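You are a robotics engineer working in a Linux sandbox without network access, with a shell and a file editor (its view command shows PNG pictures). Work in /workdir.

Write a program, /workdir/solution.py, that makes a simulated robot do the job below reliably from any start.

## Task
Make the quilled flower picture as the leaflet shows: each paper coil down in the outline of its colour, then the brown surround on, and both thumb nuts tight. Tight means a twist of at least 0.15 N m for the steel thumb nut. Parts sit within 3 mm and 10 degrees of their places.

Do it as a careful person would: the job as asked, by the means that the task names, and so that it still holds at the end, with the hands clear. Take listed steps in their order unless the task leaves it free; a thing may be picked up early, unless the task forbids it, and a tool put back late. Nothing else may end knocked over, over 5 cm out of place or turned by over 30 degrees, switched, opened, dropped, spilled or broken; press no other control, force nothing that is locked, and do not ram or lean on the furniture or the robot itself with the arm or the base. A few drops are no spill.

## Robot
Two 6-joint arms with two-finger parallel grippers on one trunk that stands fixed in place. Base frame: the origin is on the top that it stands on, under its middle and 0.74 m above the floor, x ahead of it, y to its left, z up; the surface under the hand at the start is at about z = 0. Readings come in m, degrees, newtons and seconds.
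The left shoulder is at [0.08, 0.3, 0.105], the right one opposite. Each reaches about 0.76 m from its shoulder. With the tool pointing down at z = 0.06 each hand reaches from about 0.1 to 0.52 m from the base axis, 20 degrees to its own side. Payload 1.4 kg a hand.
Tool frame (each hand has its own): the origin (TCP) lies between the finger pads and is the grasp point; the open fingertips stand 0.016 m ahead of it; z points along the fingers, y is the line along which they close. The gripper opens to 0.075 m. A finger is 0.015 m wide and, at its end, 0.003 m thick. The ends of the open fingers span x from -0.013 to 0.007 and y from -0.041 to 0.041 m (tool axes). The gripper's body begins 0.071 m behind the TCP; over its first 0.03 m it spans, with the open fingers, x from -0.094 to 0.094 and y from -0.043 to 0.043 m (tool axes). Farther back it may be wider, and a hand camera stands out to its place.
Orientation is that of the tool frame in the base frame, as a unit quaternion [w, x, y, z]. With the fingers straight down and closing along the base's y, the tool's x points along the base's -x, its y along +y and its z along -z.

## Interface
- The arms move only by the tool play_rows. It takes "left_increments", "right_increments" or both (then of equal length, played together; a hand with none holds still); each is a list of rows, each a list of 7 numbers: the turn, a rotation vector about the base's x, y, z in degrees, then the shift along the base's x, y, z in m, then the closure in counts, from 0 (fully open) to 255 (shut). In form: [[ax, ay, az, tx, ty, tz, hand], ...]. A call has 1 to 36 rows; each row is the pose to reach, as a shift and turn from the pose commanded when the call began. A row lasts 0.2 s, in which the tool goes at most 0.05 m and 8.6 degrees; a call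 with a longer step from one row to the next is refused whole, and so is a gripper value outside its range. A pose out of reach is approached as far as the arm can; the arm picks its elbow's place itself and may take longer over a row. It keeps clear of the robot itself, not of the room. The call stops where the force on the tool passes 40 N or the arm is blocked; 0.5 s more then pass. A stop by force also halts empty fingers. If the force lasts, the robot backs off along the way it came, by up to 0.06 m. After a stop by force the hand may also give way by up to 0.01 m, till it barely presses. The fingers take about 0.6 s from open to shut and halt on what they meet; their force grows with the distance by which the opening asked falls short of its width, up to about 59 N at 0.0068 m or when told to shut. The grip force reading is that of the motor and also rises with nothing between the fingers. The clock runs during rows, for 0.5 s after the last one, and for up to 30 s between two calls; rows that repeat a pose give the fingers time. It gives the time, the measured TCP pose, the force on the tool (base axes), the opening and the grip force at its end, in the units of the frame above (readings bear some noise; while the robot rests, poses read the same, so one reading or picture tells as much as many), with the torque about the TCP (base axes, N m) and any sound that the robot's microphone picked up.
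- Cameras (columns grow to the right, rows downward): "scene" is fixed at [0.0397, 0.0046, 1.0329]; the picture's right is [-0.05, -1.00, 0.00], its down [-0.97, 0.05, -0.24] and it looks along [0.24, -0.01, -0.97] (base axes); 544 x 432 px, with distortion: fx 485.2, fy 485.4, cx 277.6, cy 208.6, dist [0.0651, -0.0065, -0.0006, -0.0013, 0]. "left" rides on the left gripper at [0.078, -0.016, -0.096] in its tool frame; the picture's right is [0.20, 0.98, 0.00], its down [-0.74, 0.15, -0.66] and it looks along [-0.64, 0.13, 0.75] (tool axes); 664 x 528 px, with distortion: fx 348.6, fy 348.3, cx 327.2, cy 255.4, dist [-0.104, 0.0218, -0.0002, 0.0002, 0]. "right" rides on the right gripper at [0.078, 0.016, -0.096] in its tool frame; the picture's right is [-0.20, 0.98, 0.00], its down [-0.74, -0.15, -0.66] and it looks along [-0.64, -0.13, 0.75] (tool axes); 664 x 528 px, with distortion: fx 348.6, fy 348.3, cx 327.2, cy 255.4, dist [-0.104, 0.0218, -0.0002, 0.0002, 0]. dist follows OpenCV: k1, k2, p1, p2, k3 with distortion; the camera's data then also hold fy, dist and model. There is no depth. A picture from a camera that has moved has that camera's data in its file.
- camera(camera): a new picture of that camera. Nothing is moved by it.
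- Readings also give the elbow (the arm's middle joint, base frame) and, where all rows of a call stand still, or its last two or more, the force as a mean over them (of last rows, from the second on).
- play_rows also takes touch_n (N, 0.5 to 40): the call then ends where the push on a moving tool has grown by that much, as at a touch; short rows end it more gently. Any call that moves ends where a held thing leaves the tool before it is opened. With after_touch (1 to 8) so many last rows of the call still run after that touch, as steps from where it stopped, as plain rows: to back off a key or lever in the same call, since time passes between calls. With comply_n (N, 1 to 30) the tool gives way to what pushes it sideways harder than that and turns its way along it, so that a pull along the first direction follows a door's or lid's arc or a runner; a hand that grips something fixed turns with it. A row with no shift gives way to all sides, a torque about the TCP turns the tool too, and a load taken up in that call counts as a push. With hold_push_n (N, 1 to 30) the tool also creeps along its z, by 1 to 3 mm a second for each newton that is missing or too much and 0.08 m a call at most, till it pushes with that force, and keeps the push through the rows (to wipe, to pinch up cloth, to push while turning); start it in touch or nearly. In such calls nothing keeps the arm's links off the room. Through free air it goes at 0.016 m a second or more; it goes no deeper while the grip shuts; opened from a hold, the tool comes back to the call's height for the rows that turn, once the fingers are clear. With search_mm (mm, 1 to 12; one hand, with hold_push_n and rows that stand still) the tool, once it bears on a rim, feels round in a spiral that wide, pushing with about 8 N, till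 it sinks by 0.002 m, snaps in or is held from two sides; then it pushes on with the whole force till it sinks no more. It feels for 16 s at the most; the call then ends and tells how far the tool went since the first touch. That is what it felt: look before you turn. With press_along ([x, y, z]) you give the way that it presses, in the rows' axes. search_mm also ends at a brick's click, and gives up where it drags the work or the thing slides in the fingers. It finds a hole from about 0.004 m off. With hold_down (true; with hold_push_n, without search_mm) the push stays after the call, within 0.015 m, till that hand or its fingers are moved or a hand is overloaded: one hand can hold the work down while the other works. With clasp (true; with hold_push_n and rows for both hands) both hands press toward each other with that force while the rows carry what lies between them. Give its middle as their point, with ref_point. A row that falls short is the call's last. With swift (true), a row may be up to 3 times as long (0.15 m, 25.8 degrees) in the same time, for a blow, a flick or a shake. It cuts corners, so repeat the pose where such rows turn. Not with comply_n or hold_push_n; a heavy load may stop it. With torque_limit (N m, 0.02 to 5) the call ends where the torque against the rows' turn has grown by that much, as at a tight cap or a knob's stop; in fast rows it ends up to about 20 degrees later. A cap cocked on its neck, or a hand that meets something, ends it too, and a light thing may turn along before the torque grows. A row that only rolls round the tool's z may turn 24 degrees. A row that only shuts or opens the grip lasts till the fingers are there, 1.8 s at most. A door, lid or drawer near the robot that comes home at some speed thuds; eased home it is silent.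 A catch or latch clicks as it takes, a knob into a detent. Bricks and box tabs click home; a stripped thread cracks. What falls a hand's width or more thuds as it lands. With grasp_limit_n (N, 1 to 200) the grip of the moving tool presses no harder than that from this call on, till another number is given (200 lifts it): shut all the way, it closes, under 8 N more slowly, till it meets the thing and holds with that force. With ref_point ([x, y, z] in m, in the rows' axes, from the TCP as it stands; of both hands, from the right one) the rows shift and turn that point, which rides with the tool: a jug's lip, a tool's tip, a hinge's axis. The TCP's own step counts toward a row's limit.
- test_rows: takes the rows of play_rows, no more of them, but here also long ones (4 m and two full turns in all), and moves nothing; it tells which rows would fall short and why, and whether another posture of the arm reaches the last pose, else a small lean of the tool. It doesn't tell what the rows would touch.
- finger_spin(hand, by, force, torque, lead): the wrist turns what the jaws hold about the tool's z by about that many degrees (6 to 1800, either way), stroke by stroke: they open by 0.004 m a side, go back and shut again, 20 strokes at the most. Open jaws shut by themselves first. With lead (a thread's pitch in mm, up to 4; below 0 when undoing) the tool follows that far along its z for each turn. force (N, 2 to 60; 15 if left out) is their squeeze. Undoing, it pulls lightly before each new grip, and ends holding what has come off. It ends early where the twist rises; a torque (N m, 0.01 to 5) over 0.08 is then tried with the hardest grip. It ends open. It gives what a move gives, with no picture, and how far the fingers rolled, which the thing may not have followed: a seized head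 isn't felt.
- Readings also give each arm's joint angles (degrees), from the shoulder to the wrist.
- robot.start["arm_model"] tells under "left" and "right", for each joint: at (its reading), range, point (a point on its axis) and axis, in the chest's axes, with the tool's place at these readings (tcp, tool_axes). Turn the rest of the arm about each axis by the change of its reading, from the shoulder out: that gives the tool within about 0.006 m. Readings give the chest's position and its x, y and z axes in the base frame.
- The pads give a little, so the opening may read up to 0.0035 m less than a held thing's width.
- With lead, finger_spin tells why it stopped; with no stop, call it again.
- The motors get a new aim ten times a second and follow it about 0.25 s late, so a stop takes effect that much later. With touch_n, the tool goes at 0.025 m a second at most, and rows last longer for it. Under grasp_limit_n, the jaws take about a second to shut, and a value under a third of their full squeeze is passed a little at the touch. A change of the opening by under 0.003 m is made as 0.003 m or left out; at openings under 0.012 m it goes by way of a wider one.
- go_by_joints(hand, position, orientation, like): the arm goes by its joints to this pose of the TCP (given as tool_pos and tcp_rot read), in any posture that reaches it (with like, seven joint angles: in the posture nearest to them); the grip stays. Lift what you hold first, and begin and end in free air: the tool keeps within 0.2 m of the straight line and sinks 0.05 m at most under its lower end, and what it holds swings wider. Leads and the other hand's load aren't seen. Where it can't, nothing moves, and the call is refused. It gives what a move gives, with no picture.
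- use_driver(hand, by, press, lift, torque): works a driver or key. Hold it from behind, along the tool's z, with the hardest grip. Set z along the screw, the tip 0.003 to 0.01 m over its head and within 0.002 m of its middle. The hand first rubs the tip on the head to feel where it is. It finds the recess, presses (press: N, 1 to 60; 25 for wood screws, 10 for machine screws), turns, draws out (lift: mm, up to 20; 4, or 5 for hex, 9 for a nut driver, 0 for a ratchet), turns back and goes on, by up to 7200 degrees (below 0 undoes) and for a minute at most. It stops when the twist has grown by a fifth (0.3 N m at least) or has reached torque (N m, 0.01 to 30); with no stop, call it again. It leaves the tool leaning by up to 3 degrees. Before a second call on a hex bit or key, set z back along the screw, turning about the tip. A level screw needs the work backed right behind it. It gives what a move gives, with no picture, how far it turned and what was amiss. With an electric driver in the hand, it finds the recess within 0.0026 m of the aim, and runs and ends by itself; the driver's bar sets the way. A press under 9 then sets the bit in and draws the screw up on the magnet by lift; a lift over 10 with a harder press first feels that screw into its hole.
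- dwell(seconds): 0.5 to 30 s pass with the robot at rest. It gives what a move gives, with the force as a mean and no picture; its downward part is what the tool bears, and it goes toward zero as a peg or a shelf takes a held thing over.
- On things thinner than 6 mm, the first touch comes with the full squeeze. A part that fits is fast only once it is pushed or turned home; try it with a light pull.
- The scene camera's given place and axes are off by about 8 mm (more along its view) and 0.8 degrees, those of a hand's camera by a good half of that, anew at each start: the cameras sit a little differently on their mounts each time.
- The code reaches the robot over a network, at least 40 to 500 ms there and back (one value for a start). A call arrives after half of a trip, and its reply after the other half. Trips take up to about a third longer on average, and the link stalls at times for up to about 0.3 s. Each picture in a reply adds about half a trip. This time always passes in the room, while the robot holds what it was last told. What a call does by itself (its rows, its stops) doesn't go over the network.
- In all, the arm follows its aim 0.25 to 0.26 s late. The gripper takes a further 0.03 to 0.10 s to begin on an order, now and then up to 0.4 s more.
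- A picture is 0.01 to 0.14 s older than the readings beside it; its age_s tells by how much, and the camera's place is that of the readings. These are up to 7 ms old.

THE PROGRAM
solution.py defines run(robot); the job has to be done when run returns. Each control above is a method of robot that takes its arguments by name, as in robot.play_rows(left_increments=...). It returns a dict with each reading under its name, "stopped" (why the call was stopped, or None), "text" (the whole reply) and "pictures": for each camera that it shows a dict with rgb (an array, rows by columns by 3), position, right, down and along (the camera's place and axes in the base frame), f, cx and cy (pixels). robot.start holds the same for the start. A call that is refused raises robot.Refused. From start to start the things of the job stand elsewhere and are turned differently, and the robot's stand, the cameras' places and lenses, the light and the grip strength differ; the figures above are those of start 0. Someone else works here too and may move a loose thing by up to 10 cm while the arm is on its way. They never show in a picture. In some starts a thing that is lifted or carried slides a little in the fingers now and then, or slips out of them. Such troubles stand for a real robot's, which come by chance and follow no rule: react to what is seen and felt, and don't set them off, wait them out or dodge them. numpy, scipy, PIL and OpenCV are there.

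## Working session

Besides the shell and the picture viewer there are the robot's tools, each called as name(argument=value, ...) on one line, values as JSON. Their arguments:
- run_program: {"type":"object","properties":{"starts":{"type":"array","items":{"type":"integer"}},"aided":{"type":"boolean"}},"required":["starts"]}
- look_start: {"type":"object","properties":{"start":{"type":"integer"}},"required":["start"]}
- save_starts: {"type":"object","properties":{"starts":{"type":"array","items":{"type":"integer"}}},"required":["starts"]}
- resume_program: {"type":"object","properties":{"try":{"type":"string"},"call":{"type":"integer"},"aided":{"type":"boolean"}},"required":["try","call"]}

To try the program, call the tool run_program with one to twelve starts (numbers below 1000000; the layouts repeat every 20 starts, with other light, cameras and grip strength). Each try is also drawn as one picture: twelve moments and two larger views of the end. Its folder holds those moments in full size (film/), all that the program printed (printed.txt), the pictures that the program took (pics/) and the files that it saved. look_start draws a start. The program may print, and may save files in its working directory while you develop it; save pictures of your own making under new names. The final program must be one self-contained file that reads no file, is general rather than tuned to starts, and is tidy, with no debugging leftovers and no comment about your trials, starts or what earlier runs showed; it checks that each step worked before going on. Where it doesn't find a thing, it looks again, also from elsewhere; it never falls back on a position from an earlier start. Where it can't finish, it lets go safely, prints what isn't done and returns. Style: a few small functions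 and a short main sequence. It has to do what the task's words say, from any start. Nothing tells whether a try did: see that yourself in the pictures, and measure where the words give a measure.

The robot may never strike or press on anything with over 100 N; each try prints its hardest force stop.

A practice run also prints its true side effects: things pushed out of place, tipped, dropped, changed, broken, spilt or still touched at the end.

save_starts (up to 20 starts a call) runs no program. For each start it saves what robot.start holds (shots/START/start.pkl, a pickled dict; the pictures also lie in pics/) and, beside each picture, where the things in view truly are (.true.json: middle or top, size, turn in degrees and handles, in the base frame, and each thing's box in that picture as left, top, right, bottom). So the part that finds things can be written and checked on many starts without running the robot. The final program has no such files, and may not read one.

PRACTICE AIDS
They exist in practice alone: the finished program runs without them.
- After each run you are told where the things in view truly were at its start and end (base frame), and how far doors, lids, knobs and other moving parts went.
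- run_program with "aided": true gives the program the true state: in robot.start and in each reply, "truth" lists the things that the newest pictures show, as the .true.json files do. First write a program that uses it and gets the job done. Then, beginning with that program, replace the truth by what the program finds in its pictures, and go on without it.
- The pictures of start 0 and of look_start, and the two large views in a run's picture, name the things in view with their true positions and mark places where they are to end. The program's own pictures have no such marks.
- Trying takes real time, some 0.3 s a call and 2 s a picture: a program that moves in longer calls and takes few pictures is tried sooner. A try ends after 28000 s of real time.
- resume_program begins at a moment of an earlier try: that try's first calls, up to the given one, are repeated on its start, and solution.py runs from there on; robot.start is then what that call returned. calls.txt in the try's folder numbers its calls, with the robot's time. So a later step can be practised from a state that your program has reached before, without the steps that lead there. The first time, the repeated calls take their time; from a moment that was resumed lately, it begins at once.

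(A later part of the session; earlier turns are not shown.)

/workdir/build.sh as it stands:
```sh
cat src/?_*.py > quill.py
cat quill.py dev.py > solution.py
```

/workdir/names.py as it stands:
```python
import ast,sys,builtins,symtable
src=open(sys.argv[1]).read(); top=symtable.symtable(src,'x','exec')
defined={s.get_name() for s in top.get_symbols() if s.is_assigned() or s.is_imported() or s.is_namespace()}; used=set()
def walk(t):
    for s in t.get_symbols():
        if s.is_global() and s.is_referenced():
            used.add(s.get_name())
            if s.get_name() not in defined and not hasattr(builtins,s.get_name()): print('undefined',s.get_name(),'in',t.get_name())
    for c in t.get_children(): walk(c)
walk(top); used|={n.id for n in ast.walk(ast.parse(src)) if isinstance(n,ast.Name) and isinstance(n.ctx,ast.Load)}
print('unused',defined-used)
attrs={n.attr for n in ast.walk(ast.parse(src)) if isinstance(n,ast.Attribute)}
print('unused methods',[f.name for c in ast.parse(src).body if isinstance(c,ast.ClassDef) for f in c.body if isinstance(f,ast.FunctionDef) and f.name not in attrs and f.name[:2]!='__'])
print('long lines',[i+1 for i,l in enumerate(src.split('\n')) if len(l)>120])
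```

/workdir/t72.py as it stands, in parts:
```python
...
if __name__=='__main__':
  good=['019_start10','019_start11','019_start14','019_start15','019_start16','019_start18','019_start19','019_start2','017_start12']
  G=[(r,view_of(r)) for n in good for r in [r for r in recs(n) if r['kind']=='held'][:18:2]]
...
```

```bash
cd /workdir && sh build.sh && wc -l src/*.py quill.py solution.py && python names.py quill.py | head -30 && ls runs | tail -8
```

```text
   269 src/a_geometry.py
   211 src/b_vision.py
   288 src/c_arm.py
   196 src/d_things.py
   307 src/e_bench.py
   153 src/f_plan.py
   398 src/g_acts.py
  1822 quill.py
  1931 solution.py
  5575 total
undefined note in fit_surround
undefined note in fit_bar
undefined note in check_board
undefined note in inspect
undefined note in approach
undefined note in pick
undefined note in fit_carried
undefined note in in_hand
undefined note in carry_to
undefined note in seat
undefined note in bring
undefined note in take_surround
undefined note in tighten
unused set()
unused methods []
long lines [179, 614, 833, 913, 948, 1189, 1200, 1253, 1264, 1531, 1611, 1759]
021_start213
021_start222
021_start235
021_start239
022_start204
023_start200
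024_start204
025_start204
```

run_program(starts=[240,241,242,244,246,247,249,250,251,254,257,258], aided=true)

```text
start 240: the program ran to its end; ended at 1646 s after 773 calls; force stops 0; side effects: none; picture: runs/026_start240/film.png
truly, at the start (base frame, m): centre coil middle [0.316, -0.114, 0.025], turned -16.0 degrees; petal coil middle [0.227, -0.306, 0.025], turned 160.0 degrees; petal coil middle [0.335, -0.174, 0.025], turned -49.0 degrees; petal coil middle [0.198, -0.111, 0.011], turned 79.0 degrees; petal coil middle [0.398, -0.178, 0.025], turned -9.0 degrees; petal coil middle [0.335, -0.306, 0.025], turned -89.0 degrees; leaf coil middle [0.362, -0.071, 0.025], turned -71.0 degrees; bud coil middle [0.218, -0.263, 0.025], turned -88.0 degrees; leaf coil middle [0.53, -0.15, 0.025], turned 55.0 degrees; bud coil middle [0.505, -0.013, 0.025], turned 46.0 degrees; picture surround middle [0.335, 0.35, 0.03], turned -90.0 degrees; steel thumb nut middle [0.537, 0.13, 0.023], turned 1.0 degrees; steel thumb nut middle [0.507, 0.261, 0.023], turned -9.0 degrees; quilling board middle [0.38, 0.085, 0.013], turned -90.0 degrees; picture panel middle [0.335, 0.085, 0.034], turned -90.0 degrees; quilling leaflet middle [0.669, 0.108, 0.133], turned -91.0 degrees
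truly, at the end (base frame, m): centre coil middle [0.356, 0.085, 0.037], turned 99.0 degrees; petal coil middle [0.397, 0.086, 0.037], turned 1.0 degrees; petal coil middle [0.369, 0.046, 0.037], turned -70.0 degrees; petal coil middle [0.323, 0.06, 0.037], turned -143.0 degrees; petal coil middle [0.322, 0.109, 0.037], turned 144.0 degrees; petal coil middle [0.368, 0.124, 0.037], turned 73.0 degrees; leaf coil middle [0.275, 0.053, 0.037], turned -69.0 degrees; bud coil middle [0.311, 0.15, 0.037], turned 21.0 degrees; leaf coil middle [0.274, 0.114, 0.037], turned 71.0 degrees; bud coil middle [0.313, 0.019, 0.037], turned 21.0 degrees; picture surround middle [0.336, 0.085, 0.034], turned -89.0 degrees; steel thumb nut middle [0.338, -0.018, 0.047], turned -14.0 degrees; steel thumb nut middle [0.334, 0.188, 0.047], turned -151.0 degrees; orange t-shirt middle [0.394, 0.657, 0.038], its own corners (two of the hem, then the upper outer ends) [[0.35, 0.672, 0.005], [0.405, 0.675, 0.005], [0.493, 0.676, 0.005], [0.349, 0.605, 0.005]], the middle of its top edge [0.424, 0.655, 0.061], 19% lying open; grey shirt tray middle [0.4, 0.665, 0.043], turned -90.0 degrees; picture panel middle [0.336, 0.085, 0.034], turned -89.0 degrees
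[54] Setback: the orange part is not where it was
[773] The picture is finished.
[773] cpu 78 robot time 1645.9

start 241: the program ran to its end; ended at 1590 s after 841 calls; force stops 0; side effects: none; picture: runs/026_start241/film.png
truly, at the start (base frame, m): centre coil middle [0.189, -0.074, 0.009], turned 66.0 degrees; petal coil middle [0.193, -0.155, 0.011], turned 33.0 degrees; petal coil middle [0.41, -0.258, 0.025], turned -59.0 degrees; petal coil middle [0.28, -0.024, 0.025], turned 173.0 degrees; petal coil middle [0.51, -0.203, 0.025], turned -115.0 degrees; petal coil middle [0.451, -0.283, 0.011], turned -26.0 degrees; leaf coil middle [0.436, -0.05, 0.025], turned 0.0 degrees; bud coil middle [0.204, -0.229, 0.009], turned 89.0 degrees; leaf coil middle [0.356, -0.103, 0.025], turned 81.0 degrees; bud coil middle [0.539, -0.042, 0.025], turned 13.0 degrees; picture surround middle [0.335, 0.4, 0.03], turned -90.0 degrees; steel thumb nut middle [0.481, 0.284, 0.023], turned -69.0 degrees; steel thumb nut middle [0.534, 0.188, 0.023], turned -180.0 degrees; quilling board middle [0.38, 0.135, 0.013], turned -90.0 degrees; picture panel middle [0.335, 0.135, 0.034], turned -90.0 degrees; quilling leaflet middle [0.664, 0.051, 0.133], turned -91.0 degrees
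truly, at the end (base frame, m): centre coil middle [0.355, 0.136, 0.037], turned 37.0 degrees; petal coil middle [0.398, 0.136, 0.037], turned 0.0 degrees; petal coil middle [0.369, 0.096, 0.037], turned -72.0 degrees; petal coil middle [0.322, 0.111, 0.037], turned -143.0 degrees; petal coil middle [0.322, 0.16, 0.037], turned 144.0 degrees; petal coil middle [0.368, 0.175, 0.037], turned 72.0 degrees; leaf coil middle [0.275, 0.167, 0.037], turned 70.0 degrees; bud coil middle [0.311, 0.202, 0.037], turned -3.0 degrees; leaf coil middle [0.275, 0.104, 0.037], turned 110.0 degrees; bud coil middle [0.312, 0.07, 0.037], turned 179.0 degrees; picture surround middle [0.336, 0.135, 0.034], turned -90.0 degrees; steel thumb nut middle [0.335, 0.239, 0.047], turned 156.0 degrees; steel thumb nut middle [0.336, 0.033, 0.047], turned 139.0 degrees; orange t-shirt middle [0.394, 0.707, 0.038], its own corners (two of the hem, then the upper outer ends) [[0.35, 0.722, 0.005], [0.405, 0.725, 0.005], [0.493, 0.726, 0.005], [0.349, 0.655, 0.005]], the middle of its top edge [0.424, 0.705, 0.061], 19% lying open; grey shirt tray middle [0.4, 0.715, 0.043], turned -90.0 degrees; picture panel middle [0.336, 0.136, 0.034], turned -90.0 degrees
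[360] Setback: grasping anew
[841] The picture is finished.
[841] cpu 88 robot time 1590.2

start 242: the program ran to its end; ended at 1534 s after 766 calls; force stops 0; side effects: none; picture: runs/026_start242/film.png
truly, at the start (base frame, m): centre coil middle [0.179, -0.087, 0.025], turned 81.0 degrees; petal coil middle [0.129, -0.168, 0.009], turned -91.0 degrees; petal coil middle [0.291, -0.196, 0.025], turned -147.0 degrees; petal coil middle [0.25, -0.071, 0.025], turned 175.0 degrees; petal coil middle [0.487, -0.208, 0.025], turned 53.0 degrees; petal coil middle [0.442, -0.298, 0.025], turned -170.0 degrees; leaf coil middle [0.408, -0.134, 0.025], turned -131.0 degrees; bud coil middle [0.211, -0.331, 0.009], turned 0.0 degrees; leaf coil middle [0.306, -0.308, 0.025], turned 45.0 degrees; bud coil middle [0.443, -0.012, 0.025], turned -120.0 degrees; picture surround middle [0.285, 0.35, 0.03], turned -90.0 degrees; steel thumb nut middle [0.351, -0.084, 0.023], turned 41.0 degrees; steel thumb nut middle [0.479, 0.19, 0.023], turned 132.0 degrees; quilling board middle [0.33, 0.085, 0.013], turned -90.0 degrees; picture panel middle [0.285, 0.085, 0.034], turned -90.0 degrees; quilling leaflet middle [0.613, 0.1, 0.133], turned -90.0 degrees
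truly, at the end (base frame, m): centre coil middle [0.306, 0.085, 0.037], turned -172.0 degrees; petal coil middle [0.347, 0.086, 0.037], turned 1.0 degrees; petal coil middle [0.319, 0.046, 0.037], turned -71.0 degrees; petal coil middle [0.273, 0.06, 0.037], turned -143.0 degrees; petal coil middle [0.272, 0.108, 0.037], turned 145.0 degrees; petal coil middle [0.318, 0.125, 0.037], turned 73.0 degrees; leaf coil middle [0.225, 0.053, 0.037], turned -69.0 degrees; bud coil middle [0.26, 0.15, 0.037], turned -153.0 degrees; leaf coil middle [0.224, 0.115, 0.037], turned 71.0 degrees; bud coil middle [0.263, 0.018, 0.037], turned 1.0 degrees; picture surround middle [0.286, 0.084, 0.034], turned -89.0 degrees; steel thumb nut middle [0.288, -0.018, 0.047], turned 15.0 degrees; steel thumb nut middle [0.284, 0.188, 0.047], turned 177.0 degrees; orange t-shirt middle [0.344, 0.657, 0.038], its own corners (two of the hem, then the upper outer ends) [[0.3, 0.672, 0.005], [0.355, 0.675, 0.005], [0.443, 0.676, 0.005], [0.299, 0.605, 0.005]], the middle of its top edge [0.374, 0.655, 0.061], 19% lying open; grey shirt tray middle [0.35, 0.665, 0.043], turned -90.0 degrees; picture panel middle [0.286, 0.085, 0.034], turned -89.0 degrees
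[766] The picture is finished.
[766] cpu 76 robot time 1534.1

start 244: the program ran to its end; ended at 1449 s after 722 calls; force stops 0; side effects: none; picture: runs/026_start244/film.png
truly, at the start (base frame, m): centre coil middle [0.178, -0.007, 0.009], turned 70.0 degrees; petal coil middle [0.225, -0.348, 0.025], turned -6.0 degrees; petal coil middle [0.496, -0.216, 0.025], turned -153.0 degrees; petal coil middle [0.192, -0.136, 0.009], turned -71.0 degrees; petal coil middle [0.345, -0.218, 0.025], turned -147.0 degrees; petal coil middle [0.358, -0.349, 0.025], turned 78.0 degrees; leaf coil middle [0.414, -0.167, 0.025], turned 47.0 degrees; bud coil middle [0.183, -0.25, 0.009], turned -106.0 degrees; leaf coil middle [0.501, -0.347, 0.025], turned -50.0 degrees; bud coil middle [0.513, -0.011, 0.025], turned 120.0 degrees; picture surround middle [0.335, 0.3, 0.03], turned -90.0 degrees; steel thumb nut middle [0.515, -0.09, 0.023], turned 2.0 degrees; steel thumb nut middle [0.473, 0.141, 0.023], turned 71.0 degrees; quilling board middle [0.38, 0.035, 0.013], turned -90.0 degrees; picture panel middle [0.335, 0.035, 0.034], turned -90.0 degrees; orange t-shirt middle [0.394, 0.607, 0.038], its own corners (two of the hem, then the upper outer ends) [[0.35, 0.622, 0.005], [0.405, 0.625, 0.005], [0.493, 0.626, 0.005], [0.349, 0.555, 0.005]], the middle of its top edge [0.424, 0.605, 0.061], 19% lying open
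truly, at the end (base frame, m): centre coil middle [0.355, 0.034, 0.037], turned -179.0 degrees; petal coil middle [0.397, 0.033, 0.037], turned -2.0 degrees; petal coil middle [0.367, -0.005, 0.037], turned -74.0 degrees; petal coil middle [0.321, 0.011, 0.037], turned -146.0 degrees; petal coil middle [0.323, 0.06, 0.037], turned 142.0 degrees; petal coil middle [0.369, 0.073, 0.037], turned 71.0 degrees; leaf coil middle [0.273, 0.006, 0.037], turned 108.0 degrees; bud coil middle [0.313, 0.102, 0.037], turned 83.0 degrees; leaf coil middle [0.275, 0.067, 0.037], turned 68.0 degrees; bud coil middle [0.309, -0.031, 0.037], turned 117.0 degrees; picture surround middle [0.335, 0.034, 0.034], turned -92.0 degrees; steel thumb nut middle [0.332, -0.068, 0.047], turned -129.0 degrees; steel thumb nut middle [0.338, 0.138, 0.047], turned -81.0 degrees; orange t-shirt middle [0.394, 0.607, 0.038], its own corners (two of the hem, then the upper outer ends) [[0.35, 0.622, 0.005], [0.405, 0.625, 0.005], [0.493, 0.626, 0.005], [0.349, 0.555, 0.005]], the middle of its top edge [0.424, 0.605, 0.061], 19% lying open; grey shirt tray middle [0.4, 0.615, 0.043], turned -90.0 degrees
[280] Setback: grasping anew
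[323] Setback: the right arm stopped: out of reach
[323] Setback: grasping anew
[722] The picture is finished.
[722] cpu 67 robot time 1448.4

start 246: the program ran to its end; ended at 1563 s after 718 calls; force stops 0; side effects: none; picture: runs/026_start246/film.png
truly, at the start (base frame, m): centre coil middle [0.339, -0.115, 0.025], turned -127.0 degrees; petal coil middle [0.273, -0.34, 0.025], turned 176.0 degrees; petal coil middle [0.333, -0.401, 0.009], turned -18.0 degrees; petal coil middle [0.189, 0.02, 0.009], turned 100.0 degrees; petal coil middle [0.342, -0.182, 0.025], turned 31.0 degrees; petal coil middle [0.468, -0.345, 0.025], turned 151.0 degrees; leaf coil middle [0.467, -0.132, 0.025], turned 108.0 degrees; bud coil middle [0.191, -0.215, 0.009], turned 124.0 degrees; leaf coil middle [0.47, -0.263, 0.025], turned 172.0 degrees; bud coil middle [0.531, 0.106, 0.025], turned 178.0 degrees; picture surround middle [0.335, 0.3, 0.03], turned -90.0 degrees; steel thumb nut middle [0.519, -0.096, 0.023], turned 12.0 degrees; steel thumb nut middle [0.517, 0.017, 0.023], turned -108.0 degrees; quilling board middle [0.38, 0.035, 0.013], turned -90.0 degrees; picture panel middle [0.335, 0.035, 0.034], turned -90.0 degrees; orange t-shirt middle [0.394, 0.607, 0.038], its own corners (two of the hem, then the upper outer ends) [[0.35, 0.622, 0.005], [0.405, 0.625, 0.005], [0.493, 0.626, 0.005], [0.349, 0.555, 0.005]], the middle of its top edge [0.424, 0.605, 0.061], 19% lying open
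truly, at the end (base frame, m): centre coil middle [0.355, 0.034, 0.037], turned -55.0 degrees; petal coil middle [0.396, 0.033, 0.037], turned -1.0 degrees; petal coil middle [0.368, -0.005, 0.037], turned -73.0 degrees; petal coil middle [0.321, 0.01, 0.037], turned -145.0 degrees; petal coil middle [0.322, 0.06, 0.037], turned 143.0 degrees; petal coil middle [0.369, 0.074, 0.037], turned 71.0 degrees; leaf coil middle [0.274, 0.005, 0.037], turned 109.0 degrees; bud coil middle [0.31, -0.031, 0.037], turned 146.0 degrees; leaf coil middle [0.275, 0.066, 0.037], turned -111.0 degrees; bud coil middle [0.312, 0.101, 0.037], turned -155.0 degrees; picture surround middle [0.336, 0.034, 0.034], turned -91.0 degrees; steel thumb nut middle [0.334, -0.068, 0.047], turned -24.0 degrees; steel thumb nut middle [0.337, 0.138, 0.047], turned -137.0 degrees; orange t-shirt middle [0.394, 0.607, 0.038], its own corners (two of the hem, then the upper outer ends) [[0.35, 0.622, 0.005], [0.405, 0.625, 0.005], [0.493, 0.626, 0.005], [0.349, 0.555, 0.005]], the middle of its top edge [0.424, 0.605, 0.061], 19% lying open; grey shirt tray middle [0.4, 0.615, 0.043], turned -90.0 degrees
[223] Setback: the pink part is not where it was
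[310] Setback: the right arm stopped: out of reach
[718] The picture is finished.
[718] cpu 69 robot time 1562.7

start 247: the program ran to its end; ended at 1662 s after 788 calls; force stops 0; side effects: none; picture: runs/026_start247/film.png
truly, at the start (base frame, m): centre coil middle [0.176, -0.003, 0.009], turned -139.0 degrees; petal coil middle [0.27, -0.065, 0.025], turned -50.0 degrees; petal coil middle [0.538, -0.063, 0.025], turned -38.0 degrees; petal coil middle [0.28, 0.008, 0.025], turned 48.0 degrees; petal coil middle [0.48, -0.043, 0.025], turned 77.0 degrees; petal coil middle [0.328, -0.133, 0.025], turned -92.0 degrees; leaf coil middle [0.393, -0.033, 0.025], turned 170.0 degrees; bud coil middle [0.206, -0.105, 0.009], turned 90.0 degrees; leaf coil middle [0.488, -0.158, 0.025], turned -95.0 degrees; bud coil middle [0.494, 0.077, 0.025], turned 118.0 degrees; picture surround middle [0.335, 0.45, 0.03], turned -90.0 degrees; steel thumb nut middle [0.525, 0.024, 0.023], turned -68.0 degrees; steel thumb nut middle [0.54, 0.24, 0.023], turned 113.0 degrees; quilling board middle [0.38, 0.185, 0.013], turned -90.0 degrees; picture panel middle [0.335, 0.185, 0.034], turned -90.0 degrees; quilling leaflet middle [0.665, 0.185, 0.133], turned -90.0 degrees
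truly, at the end (base frame, m): centre coil middle [0.355, 0.186, 0.037], turned -111.0 degrees; petal coil middle [0.397, 0.186, 0.037], turned 1.0 degrees; petal coil middle [0.369, 0.146, 0.037], turned -71.0 degrees; petal coil middle [0.322, 0.161, 0.037], turned -144.0 degrees; petal coil middle [0.322, 0.21, 0.037], turned 144.0 degrees; petal coil middle [0.368, 0.225, 0.037], turned 72.0 degrees; leaf coil middle [0.275, 0.154, 0.037], turned 110.0 degrees; bud coil middle [0.311, 0.251, 0.037], turned -89.0 degrees; leaf coil middle [0.275, 0.216, 0.037], turned -110.0 degrees; bud coil middle [0.313, 0.119, 0.037], turned -85.0 degrees; picture surround middle [0.336, 0.185, 0.034], turned -89.0 degrees; steel thumb nut middle [0.337, 0.083, 0.047], turned -97.0 degrees; steel thumb nut middle [0.335, 0.289, 0.047], turned 147.0 degrees; picture panel middle [0.336, 0.186, 0.034], turned -89.0 degrees; orange t-shirt middle [0.394, 0.757, 0.038], its own corners (two of the hem, then the upper outer ends) [[0.35, 0.772, 0.005], [0.405, 0.775, 0.005], [0.493, 0.776, 0.005], [0.349, 0.705, 0.005]], the middle of its top edge [0.424, 0.755, 0.061], 19% lying open; quilling board middle [0.38, 0.185, 0.013], turned -90.0 degrees
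[92] Setback: the red part is not where it was
[788] The picture is finished.
[788] cpu 83 robot time 1661.8

start 249: the program ran to its end; ended at 1509 s after 766 calls; force stops 0; side effects: none; picture: runs/026_start249/film.png
truly, at the start (base frame, m): centre coil middle [0.144, 0.064, 0.009], turned -58.0 degrees; petal coil middle [0.146, -0.21, 0.011], turned 113.0 degrees; petal coil middle [0.331, -0.29, 0.025], turned 16.0 degrees; petal coil middle [0.268, -0.062, 0.025], turned 19.0 degrees; petal coil middle [0.421, -0.294, 0.025], turned -27.0 degrees; petal coil middle [0.443, -0.183, 0.025], turned 117.0 degrees; leaf coil middle [0.336, -0.11, 0.025], turned 159.0 degrees; bud coil middle [0.181, -0.285, 0.025], turned 102.0 degrees; leaf coil middle [0.305, -0.202, 0.025], turned 160.0 degrees; bud coil middle [0.459, 0.002, 0.025], turned 139.0 degrees; picture surround middle [0.285, 0.35, 0.03], turned -90.0 degrees; steel thumb nut middle [0.444, 0.051, 0.023], turned 88.0 degrees; steel thumb nut middle [0.439, -0.089, 0.023], turned -90.0 degrees; quilling board middle [0.33, 0.085, 0.013], turned -90.0 degrees; picture panel middle [0.285, 0.085, 0.034], turned -90.0 degrees; quilling leaflet middle [0.627, 0.087, 0.133], turned -90.0 degrees
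truly, at the end (base frame, m): centre coil middle [0.306, 0.085, 0.037], turned -48.0 degrees; petal coil middle [0.347, 0.085, 0.037], turned 0.0 degrees; petal coil middle [0.318, 0.046, 0.037], turned -71.0 degrees; petal coil middle [0.272, 0.061, 0.037], turned -144.0 degrees; petal coil middle [0.272, 0.109, 0.037], turned 144.0 degrees; petal coil middle [0.319, 0.124, 0.037], turned 72.0 degrees; leaf coil middle [0.225, 0.054, 0.037], turned -70.0 degrees; bud coil middle [0.261, 0.151, 0.037], turned 148.0 degrees; leaf coil middle [0.224, 0.116, 0.037], turned -110.0 degrees; bud coil middle [0.262, 0.019, 0.037], turned -5.0 degrees; picture surround middle [0.286, 0.085, 0.034], turned -90.0 degrees; steel thumb nut middle [0.285, 0.188, 0.047], turned -27.0 degrees; steel thumb nut middle [0.286, -0.018, 0.047], turned 153.0 degrees; orange t-shirt middle [0.344, 0.657, 0.038], its own corners (two of the hem, then the upper outer ends) [[0.3, 0.672, 0.005], [0.355, 0.675, 0.005], [0.443, 0.676, 0.005], [0.299, 0.605, 0.005]], the middle of its top edge [0.374, 0.655, 0.061], 19% lying open; grey shirt tray middle [0.35, 0.665, 0.043], turned -90.0 degrees; picture panel middle [0.286, 0.085, 0.034], turned -90.0 degrees
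[332] Setback: the right arm stopped: stopped in row 14 (right hand): the held thing left the tool; the comman
[332] Setback: grasping anew
[333] Setback: the part isn't properly between the fingers
[447] Setback: the surround has slid in the fingers
[766] The picture is finished.
[766] cpu 78 robot time 1508.7

start 250: the program ran to its end; ended at 1485 s after 670 calls; force stops 0; side effects: none; picture: runs/026_start250/film.png
truly, at the start (base frame, m): centre coil middle [0.175, -0.109, 0.009], turned 175.0 degrees; petal coil middle [0.232, -0.33, 0.025], turned -95.0 degrees; petal coil middle [0.441, -0.197, 0.025], turned -177.0 degrees; petal coil middle [0.261, -0.16, 0.025], turned -41.0 degrees; petal coil middle [0.523, -0.233, 0.025], turned -56.0 degrees; petal coil middle [0.518, -0.292, 0.025], turned 51.0 degrees; leaf coil middle [0.42, -0.14, 0.025], turned -20.0 degrees; bud coil middle [0.183, -0.297, 0.009], turned -104.0 degrees; leaf coil middle [0.331, -0.219, 0.025], turned -106.0 degrees; bud coil middle [0.522, -0.162, 0.025], turned -117.0 degrees; picture surround middle [0.335, 0.3, 0.03], turned -90.0 degrees; steel thumb nut middle [0.52, -0.086, 0.023], turned 60.0 degrees; steel thumb nut middle [0.477, 0.187, 0.023], turned 125.0 degrees; quilling board middle [0.38, 0.035, 0.013], turned -90.0 degrees; picture panel middle [0.335, 0.035, 0.034], turned -90.0 degrees; orange t-shirt middle [0.394, 0.607, 0.038], its own corners (two of the hem, then the upper outer ends) [[0.35, 0.622, 0.005], [0.405, 0.625, 0.005], [0.493, 0.626, 0.005], [0.349, 0.555, 0.005]], the middle of its top edge [0.424, 0.605, 0.061], 19% lying open
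truly, at the end (base frame, m): centre coil middle [0.355, 0.034, 0.037], turned -112.0 degrees; petal coil middle [0.396, 0.033, 0.037], turned -2.0 degrees; petal coil middle [0.367, -0.006, 0.037], turned -74.0 degrees; petal coil middle [0.32, 0.011, 0.037], turned -145.0 degrees; petal coil middle [0.322, 0.06, 0.037], turned 142.0 degrees; petal coil middle [0.369, 0.073, 0.037], turned 70.0 degrees; leaf coil middle [0.273, 0.006, 0.037], turned 108.0 degrees; bud coil middle [0.313, 0.102, 0.037], turned 113.0 degrees; leaf coil middle [0.275, 0.067, 0.037], turned -111.0 degrees; bud coil middle [0.309, -0.03, 0.037], turned 172.0 degrees; picture surround middle [0.335, 0.034, 0.034], turned -92.0 degrees; steel thumb nut middle [0.332, -0.068, 0.047], turned -48.0 degrees; steel thumb nut middle [0.338, 0.138, 0.047], turned 91.0 degrees; orange t-shirt middle [0.394, 0.607, 0.038], its own corners (two of the hem, then the upper outer ends) [[0.35, 0.622, 0.005], [0.405, 0.625, 0.005], [0.493, 0.626, 0.005], [0.349, 0.555, 0.005]], the middle of its top edge [0.424, 0.605, 0.061], 19% lying open; grey shirt tray middle [0.4, 0.615, 0.043], turned -90.0 degrees
[252] Setback: the right arm stopped: out of reach
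[670] The picture is finished.
[670] cpu 65 robot time 1484.8

start 251: the program ran to its end; ended at 1695 s after 792 calls; force stops 0; side effects: none; picture: runs/026_start251/film.png
truly, at the start (base frame, m): centre coil middle [0.167, -0.076, 0.009], turned -112.0 degrees; petal coil middle [0.266, -0.291, 0.025], turned -114.0 degrees; petal coil middle [0.33, -0.283, 0.025], turned 132.0 degrees; petal coil middle [0.304, -0.101, 0.025], turned -38.0 degrees; petal coil middle [0.53, -0.19, 0.025], turned -6.0 degrees; petal coil middle [0.505, -0.244, 0.025], turned 0.0 degrees; leaf coil middle [0.506, -0.005, 0.025], turned 177.0 degrees; bud coil middle [0.195, -0.206, 0.009], turned 89.0 degrees; leaf coil middle [0.358, -0.197, 0.025], turned -59.0 degrees; bud coil middle [0.527, 0.037, 0.025], turned -137.0 degrees; picture surround middle [0.335, 0.35, 0.03], turned -90.0 degrees; steel thumb nut middle [0.479, 0.096, 0.023], turned 85.0 degrees; steel thumb nut middle [0.506, 0.242, 0.023], turned -32.0 degrees; quilling board middle [0.38, 0.085, 0.013], turned -90.0 degrees; picture panel middle [0.335, 0.085, 0.034], turned -90.0 degrees; quilling leaflet middle [0.671, 0.048, 0.133], turned -89.0 degrees
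truly, at the end (base frame, m): centre coil middle [0.355, 0.085, 0.037], turned -25.0 degrees; petal coil middle [0.396, 0.085, 0.037], turned -2.0 degrees; petal coil middle [0.366, 0.046, 0.037], turned -73.0 degrees; petal coil middle [0.321, 0.061, 0.037], turned -145.0 degrees; petal coil middle [0.322, 0.111, 0.037], turned 143.0 degrees; petal coil middle [0.369, 0.124, 0.037], turned 71.0 degrees; leaf coil middle [0.273, 0.056, 0.037], turned -71.0 degrees; bud coil middle [0.312, 0.152, 0.037], turned 151.0 degrees; leaf coil middle [0.274, 0.117, 0.037], turned -111.0 degrees; bud coil middle [0.309, 0.02, 0.037], turned -154.0 degrees; picture surround middle [0.335, 0.085, 0.034], turned -91.0 degrees; steel thumb nut middle [0.337, 0.189, 0.047], turned -31.0 degrees; steel thumb nut middle [0.332, -0.017, 0.047], turned 89.0 degrees; orange t-shirt middle [0.394, 0.657, 0.038], its own corners (two of the hem, then the upper outer ends) [[0.35, 0.672, 0.005], [0.405, 0.675, 0.005], [0.493, 0.676, 0.005], [0.349, 0.605, 0.005]], the middle of its top edge [0.424, 0.655, 0.061], 19% lying open; grey shirt tray middle [0.4, 0.665, 0.043], turned -90.0 degrees
[26] Setback: the yellow part is not where it was
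[792] The picture is finished.
[792] cpu 80 robot time 1694.5

start 254: the program ran to its end; ended at 1506 s after 749 calls; force stops 0; side effects: none; picture: runs/026_start254/film.png
truly, at the start (base frame, m): centre coil middle [0.202, -0.065, 0.009], turned -136.0 degrees; petal coil middle [0.224, -0.142, 0.025], turned -81.0 degrees; petal coil middle [0.34, -0.185, 0.025], turned 10.0 degrees; petal coil middle [0.352, -0.055, 0.025], turned 134.0 degrees; petal coil middle [0.389, -0.245, 0.025], turned 46.0 degrees; petal coil middle [0.496, -0.121, 0.025], turned 9.0 degrees; leaf coil middle [0.487, -0.063, 0.025], turned -18.0 degrees; bud coil middle [0.265, -0.19, 0.025], turned -90.0 degrees; leaf coil middle [0.514, -0.217, 0.025], turned -54.0 degrees; bud coil middle [0.542, -0.063, 0.025], turned -10.0 degrees; picture surround middle [0.335, 0.4, 0.03], turned -90.0 degrees; steel thumb nut middle [0.513, 0.173, 0.023], turned -176.0 degrees; steel thumb nut middle [0.493, 0.013, 0.023], turned -35.0 degrees; quilling board middle [0.38, 0.135, 0.013], turned -90.0 degrees; picture panel middle [0.335, 0.135, 0.034], turned -90.0 degrees; quilling leaflet middle [0.672, 0.12, 0.133], turned -91.0 degrees
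truly, at the end (base frame, m): centre coil middle [0.355, 0.136, 0.037], turned 11.0 degrees; petal coil middle [0.397, 0.137, 0.037], turned 1.0 degrees; petal coil middle [0.369, 0.097, 0.037], turned -71.0 degrees; petal coil middle [0.322, 0.111, 0.037], turned -143.0 degrees; petal coil middle [0.321, 0.16, 0.037], turned 145.0 degrees; petal coil middle [0.368, 0.176, 0.037], turned 73.0 degrees; leaf coil middle [0.275, 0.104, 0.037], turned 110.0 degrees; bud coil middle [0.313, 0.069, 0.037], turned 30.0 degrees; leaf coil middle [0.273, 0.165, 0.037], turned 71.0 degrees; bud coil middle [0.31, 0.201, 0.037], turned 58.0 degrees; picture surround middle [0.336, 0.136, 0.034], turned -89.0 degrees; steel thumb nut middle [0.334, 0.238, 0.047], turned -77.0 degrees; steel thumb nut middle [0.337, 0.032, 0.047], turned -62.0 degrees; orange t-shirt middle [0.394, 0.707, 0.038], its own corners (two of the hem, then the upper outer ends) [[0.35, 0.722, 0.005], [0.405, 0.725, 0.005], [0.493, 0.726, 0.005], [0.349, 0.655, 0.005]], the middle of its top edge [0.424, 0.705, 0.061], 19% lying open; grey shirt tray middle [0.4, 0.715, 0.043], turned -90.0 degrees; picture panel middle [0.336, 0.135, 0.034], turned -89.0 degrees
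[215] Setback: the pink part is not where it was
[749] The picture is finished.
[749] cpu 76 robot time 1506.0

start 257: the program ran to its end; ended at 1362 s after 711 calls; force stops 0; side effects: none; picture: runs/026_start257/film.png
truly, at the start (base frame, m): centre coil middle [0.237, -0.156, 0.025], turned -123.0 degrees; petal coil middle [0.237, -0.209, 0.025], turned -58.0 degrees; petal coil middle [0.505, -0.294, 0.025], turned -47.0 degrees; petal coil middle [0.34, -0.14, 0.025], turned 70.0 degrees; petal coil middle [0.425, -0.284, 0.025], turned -4.0 degrees; petal coil middle [0.34, -0.21, 0.025], turned 170.0 degrees; leaf coil middle [0.476, 0.149, 0.025], turned -101.0 degrees; bud coil middle [0.23, -0.261, 0.025], turned 173.0 degrees; leaf coil middle [0.508, -0.24, 0.025], turned -6.0 degrees; bud coil middle [0.489, -0.071, 0.025], turned 43.0 degrees; picture surround middle [0.335, 0.3, 0.03], turned -90.0 degrees; steel thumb nut middle [0.502, 0.049, 0.023], turned 88.0 degrees; steel thumb nut middle [0.514, -0.138, 0.023], turned -45.0 degrees; quilling board middle [0.38, 0.035, 0.013], turned -90.0 degrees; picture panel middle [0.335, 0.035, 0.034], turned -90.0 degrees; orange t-shirt middle [0.394, 0.607, 0.038], its own corners (two of the hem, then the upper outer ends) [[0.35, 0.622, 0.005], [0.405, 0.625, 0.005], [0.493, 0.626, 0.005], [0.349, 0.555, 0.005]], the middle of its top edge [0.424, 0.605, 0.061], 19% lying open
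truly, at the end (base frame, m): centre coil middle [0.355, 0.035, 0.037], turned -13.0 degrees; petal coil middle [0.397, 0.034, 0.037], turned -1.0 degrees; petal coil middle [0.366, -0.004, 0.037], turned -73.0 degrees; petal coil middle [0.321, 0.012, 0.037], turned -145.0 degrees; petal coil middle [0.322, 0.06, 0.037], turned 143.0 degrees; petal coil middle [0.369, 0.074, 0.037], turned 70.0 degrees; leaf coil middle [0.273, 0.007, 0.037], turned -72.0 degrees; bud coil middle [0.312, 0.102, 0.037], turned 82.0 degrees; leaf coil middle [0.274, 0.068, 0.037], turned 69.0 degrees; bud coil middle [0.309, -0.03, 0.037], turned -153.0 degrees; picture surround middle [0.336, 0.035, 0.034], turned -91.0 degrees; steel thumb nut middle [0.338, 0.138, 0.047], turned 118.0 degrees; steel thumb nut middle [0.332, -0.067, 0.047], turned -67.0 degrees; orange t-shirt middle [0.394, 0.607, 0.038], its own corners (two of the hem, then the upper outer ends) [[0.35, 0.622, 0.005], [0.405, 0.625, 0.005], [0.493, 0.626, 0.005], [0.349, 0.555, 0.005]], the middle of its top edge [0.424, 0.605, 0.061], 19% lying open; grey shirt tray middle [0.4, 0.615, 0.043], turned -90.0 degrees
[104] Setback: the blue part is not where it was
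[300] Setback: the right arm stopped: out of reach
[300] Setback: grasping anew
[711] The picture is finished.
[711] cpu 63 robot time 1361.9

start 258: the program ran to its end; ended at 1336 s after 701 calls; force stops 0; side effects: none; picture: runs/026_start258/film.png
truly, at the start (base frame, m): centre coil middle [0.18, -0.067, 0.009], turned -134.0 degrees; petal coil middle [0.185, -0.125, 0.009], turned -40.0 degrees; petal coil middle [0.433, -0.245, 0.025], turned -147.0 degrees; petal coil middle [0.178, -0.02, 0.009], turned 161.0 degrees; petal coil middle [0.506, -0.211, 0.025], turned -107.0 degrees; petal coil middle [0.431, -0.161, 0.025], turned 3.0 degrees; leaf coil middle [0.374, -0.003, 0.025], turned -2.0 degrees; bud coil middle [0.217, -0.196, 0.025], turned -21.0 degrees; leaf coil middle [0.341, -0.257, 0.025], turned -161.0 degrees; bud coil middle [0.526, -0.072, 0.025], turned -7.0 degrees; picture surround middle [0.335, 0.4, 0.03], turned -90.0 degrees; steel thumb nut middle [0.506, -0.018, 0.023], turned -100.0 degrees; steel thumb nut middle [0.496, 0.207, 0.023], turned 97.0 degrees; quilling board middle [0.38, 0.135, 0.013], turned -90.0 degrees; picture panel middle [0.335, 0.135, 0.034], turned -90.0 degrees; quilling leaflet middle [0.666, 0.126, 0.133], turned -91.0 degrees
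truly, at the end (base frame, m): centre coil middle [0.356, 0.135, 0.037], turned -114.0 degrees; petal coil middle [0.397, 0.135, 0.037], turned 1.0 degrees; petal coil middle [0.369, 0.095, 0.037], turned -71.0 degrees; petal coil middle [0.322, 0.111, 0.037], turned -144.0 degrees; petal coil middle [0.322, 0.158, 0.037], turned 144.0 degrees; petal coil middle [0.368, 0.174, 0.037], turned 73.0 degrees; leaf coil middle [0.274, 0.104, 0.037], turned -70.0 degrees; bud coil middle [0.311, 0.201, 0.037], turned -92.0 degrees; leaf coil middle [0.274, 0.165, 0.037], turned -109.0 degrees; bud coil middle [0.312, 0.068, 0.037], turned -1.0 degrees; picture surround middle [0.336, 0.135, 0.034], turned -90.0 degrees; steel thumb nut middle [0.336, 0.032, 0.047], turned -84.0 degrees; steel thumb nut middle [0.335, 0.238, 0.047], turned -12.0 degrees; orange t-shirt middle [0.394, 0.707, 0.038], its own corners (two of the hem, then the upper outer ends) [[0.35, 0.722, 0.005], [0.405, 0.725, 0.005], [0.493, 0.726, 0.005], [0.349, 0.655, 0.005]], the middle of its top edge [0.424, 0.705, 0.061], 19% lying open; grey shirt tray middle [0.4, 0.715, 0.043], turned -90.0 degrees; picture panel middle [0.336, 0.135, 0.034], turned -90.0 degrees
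[701] The picture is finished.
[701] cpu 67 robot time 1336.2
```

```bash
cd /workdir && cat t78.py && sed -i 's/021_start/026_start/; s/019_start/026_start/' t78.py && python t78.py 2>&1 | tail -30
```

```text
import pickle,sys,re,glob,numpy as np
np.set_printoptions(suppress=True,linewidth=200,precision=1)
sys.path.insert(0,'.')
import quill as q
def things(r):
    t=r.get('truth') if isinstance(r,dict) else None
    if t is None: return []
    if isinstance(t,dict): t=t.get('things',t)
    return t
rows=[]
for f in sorted(glob.glob('runs/019_*')+glob.glob('runs/021_*')):
    L=pickle.load(open(f+'/log.pkl','rb')); cur=None
    for l in open(f+'/notes.txt'):
        m=re.match(r'\[(\d+)\] (\w+) (left|right) (final|relay) \[(.*)\] (\d+) tilt (-?\d+)',l)
        if m:
            cur=dict(f=f,i=int(m[1]),c=m[2],side=m[3],p=np.array(m[5].split(),float),tilt=int(m[7]),e=[],caught=0) if m[4]=='final' and m[2]!='steel' else None
            if cur: rows.append(cur)
        if 'caught' in l and cur: cur['caught']=1
        if 'inspect' in l: cur=None
        m=re.match(r'\[(\d+)\]    off 46.0 \[(.*?)\] \[(.*?)\]',l)
        if m and cur and not cur['caught']:
            i=int(m[1]); off=(np.array(m[2].split(),float)+np.array(m[3].split(),float))/2
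            T=things(L[i][2]); P=[x for x in T if x['name']=='picture panel']
            C=[x for x in T if 'coil' in x['name'] and x['centre'][2]>.040 and x['centre'][2]<.06]
            if not P or len(C)!=1: continue
            P=P[0]; a=np.radians(P['yaw']+90); R=np.array([[np.cos(a),np.sin(a)],[-np.sin(a),np.cos(a)]])
            c=np.array(C[0]['centre'])*1000; xy=R@(c[:2]-np.array(P['centre'][:2])*1000)
            pl=min(q.FLOWER,key=lambda p:np.linalg.norm(p.pose[:2,3]-xy))
            true=np.r_[xy-pl.pose[:2,3],c[2]-46]
            al=np.array(L[i][2]['pictures'][cur['side']]['along'])[:2]; al/=np.linalg.norm(al)
            e=true-off
            cur['e'].append([e[:2]@al,e[:2]@[-al[1],al[0]],e[2]]); cur['last']=(off,true)
rows=[r for r in rows if r['e']]
E=np.array([np.mean(r['e'],0) for r in rows]); t=np.array([r['tilt'] for r in rows])
print(len(rows))
for k in np.unique(t): print('tilt',k,(t==k).sum(),'mean',E[t==k].mean(0).round(2).tolist(),'sd',E[t==k].std(0).round(2).tolist())
for c in 'yellow orange red blue purple pink green teal'.split():
    s=np.array([r['c']==c for r in rows]); print(c,s.sum(),E[s].mean(0).round(2).tolist(),E[s].std(0).round(2).tolist())
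z=np.array([r['p'][2] for r in rows])
for s in z<12,z>=12: print('table' if s[z.argmin()] else 'board',s.sum(),E[s].mean(0).round(2).tolist(),E[s].std(0).round(2).tolist())
for r,e in zip(rows,E):
    if r['caught'] or abs(e[2])>1.3 or np.linalg.norm(e[:2])>1.5: print(r['f'][5:],r['i'],r['c'],r['side'],r['p'],r['tilt'],'err',e,'last',*r['last'],'CAUGHT'*r['caught'])
print()
import os
X=[]
for r,e in zip(rows,E):
    ls=[l for l in open(r['f']+'/notes.txt') if int(l[1:l.index(']')])>r['i']]
    h=[l for l in ls if 'in hand' in l][0]; g=[l for l in ls if 'gripped' in l][0]
    v=[float(x) for x in re.findall(r'-?\d+\.\d*',h)]; w=[float(x) for x in re.findall(r'-?\d+\.\d*',g)]
    p='pk/'+r['f'][5:]+'.pkl'; k=None
    if os.path.exists(p): k=[k for k in pickle.load(open(p,'rb')) if k['i0']==r['i']]
    k=k[0] if k else None
    X.append((v[0],v[1],w[2],w[5],e[2],k['sd'][2] if k else np.nan,k['n'] if k else np.nan,k['share'] if k else np.nan))
    if abs(e[2])>1.1 or abs(v[1])>1.3 or (k and k['sd'][2]>.45): print(r['f'][5:],r['i'],r['c'],r['p'],r['tilt'],'score %.2f dx %.1f gz %.1f %.1f | ez %.1f | sd %.2f n %.0f share %.2f'%X[-1])
X=np.array(X); ok=np.abs(X[:,4])<3
print(np.corrcoef(X[ok][:,:5].T)[4].round(2).tolist(), X[ok].std(0).round(2).tolist())
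teal 46 [-0.3, 0.1, 0.22] [1.21, 0.31, 1.18]
table 25 [0.12, 0.06, -0.09] [0.39, 0.28, 0.41]
board 206 [-0.08, 0.01, -0.0] [0.77, 0.35, 0.75]
019_start17 260 teal right [-106.  -296.7   24.5] 10 err [ 2.1 -0.5 -2.8] last [0.1 0.8 0.8] [-1.7  1.9 -2. ] CAUGHT
019_start19 177 blue left [-82.6  74.1  36.5] 0 err [ 1.9  0.6 -2. ] last [-0.1  0.5  0.1] [ 0.2 -1.5 -2. ] 
019_start19 249 green left [182.5  79.8  24.5] 20 err [-1.6 -0.6  1.5] last [-0.2 -0.2 -1.5] [-1.5  1.1  0. ] CAUGHT
021_start200 320 teal left [170.5 -98.4  24.5] 20 err [-1.2  0.2  0.3] last [-0.7  0.4 -1.4] [-1.7  1.1 -1. ] CAUGHT
021_start200 350 teal right [-118.1 -349.    24.5] 20 err [ 2.2  0.2 -1.6] last [ 0.8 -0.5 -0.6] [ 2.3  0.9 -2. ] CAUGHT
021_start204 235 teal right [178.6 -45.9  24.5] 20 err [-5.6  0.3  3.5] last [0.3 0.5 0.7] [-4.7 -1.9  4. ] CAUGHT
021_start204 275 teal right [-27.8 -68.6  37.6] 0 err [-4.7  0.1  6.3] last [-0.1  0.1 -0.3] [-4.7 -1.9  6. ] 
021_start206 213 blue left [-78.6 -78.9  36.5] 0 err [-0.4 -1.8 -1.5] last [-0.1  0.  -0.5] [-1.8  0.5 -2. ] CAUGHT
021_start212 196 green right [  44.7 -209.5   24.5] 0 err [ 2.6 -0.9 -2.2] last [-0.3 -0.3 -0.2] [-0.5  2.1 -2. ] 
021_start212 221 green right [ 165.5 -323.9   24.5] 0 err [ 1.8 -0.3 -1.6] last [-0.3 -0.6 -1.1] [ 0.5  0.9 -3. ] 

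019_start11 54 orange [  -5.6 -369.1   24.5] 10 score 0.99 dx 3.7 gz -1.3 0.0 | ez 0.6 | sd nan n nan share nan
019_start17 111 blue [-79.  -74.6  36.5] 0 score 0.93 dx 1.9 gz -0.5 0.1 | ez -0.9 | sd 0.07 n 400 share 0.74
019_start17 260 teal [-106.  -296.7   24.5] 10 score 0.69 dx 1.7 gz -0.3 0.1 | ez -2.8 | sd 0.07 n 188 share 0.83
019_start19 177 blue [-82.6  74.1  36.5] 0 score 0.98 dx -0.1 gz -1.2 -0.7 | ez -2.0 | sd 0.13 n 289 share 0.77
019_start19 249 green [182.5  79.8  24.5] 20 score 0.99 dx -1.2 gz -0.2 0.2 | ez 1.5 | sd 0.05 n 202 share 0.73
019_start7 73 orange [   7.7 -165.6   24.5] 0 score 0.97 dx -0.1 gz -1.3 0.0 | ez -1.2 | sd nan n nan share nan
021_start200 320 teal [170.5 -98.4  24.5] 20 score 0.87 dx -2.2 gz -1.7 -0.6 | ez 0.3 | sd 0.04 n 214 share 0.95
021_start200 350 teal [-118.1 -349.    24.5] 20 score 0.95 dx 2.6 gz -1.0 0.0 | ez -1.6 | sd 0.10 n 154 share 0.99
021_start204 235 teal [178.6 -45.9  24.5] 20 score 0.78 dx 0.2 gz 2.1 1.8 | ez 3.5 | sd 0.05 n 190 share 0.85
021_start204 275 teal [-27.8 -68.6  37.6] 0 score 0.79 dx -0.6 gz -0.8 -0.2 | ez 6.3 | sd 0.05 n 362 share 0.80
021_start205 169 blue [-80.8 -75.9  36.5] 0 score 0.99 dx 0.2 gz -0.2 0.3 | ez -1.2 | sd 0.07 n 514 share 0.88
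021_start205 293 green [ 69.3 -93.3  36.5] 10 score 0.75 dx 1.1 gz 0.0 0.3 | ez -1.2 | sd 0.04 n 331 share 0.79
021_start206 213 blue [-78.6 -78.9  36.5] 0 score 0.77 dx 1.6 gz -0.6 0.2 | ez -1.5 | sd 0.07 n 324 share 0.77
021_start212 196 green [  44.7 -209.5   24.5] 0 score 0.86 dx 1.4 gz -1.2 -0.1 | ez -2.2 | sd 0.04 n 310 share 0.92
021_start212 221 green [ 165.5 -323.9   24.5] 0 score 0.88 dx 1.6 gz -1.4 0.2 | ez -1.6 | sd 0.08 n 148 share 0.99
[0.09, -0.38, 0.06, 0.12, 1.0] [0.08, 0.51, 0.63, 0.32, 0.55, nan, nan, nan]
```

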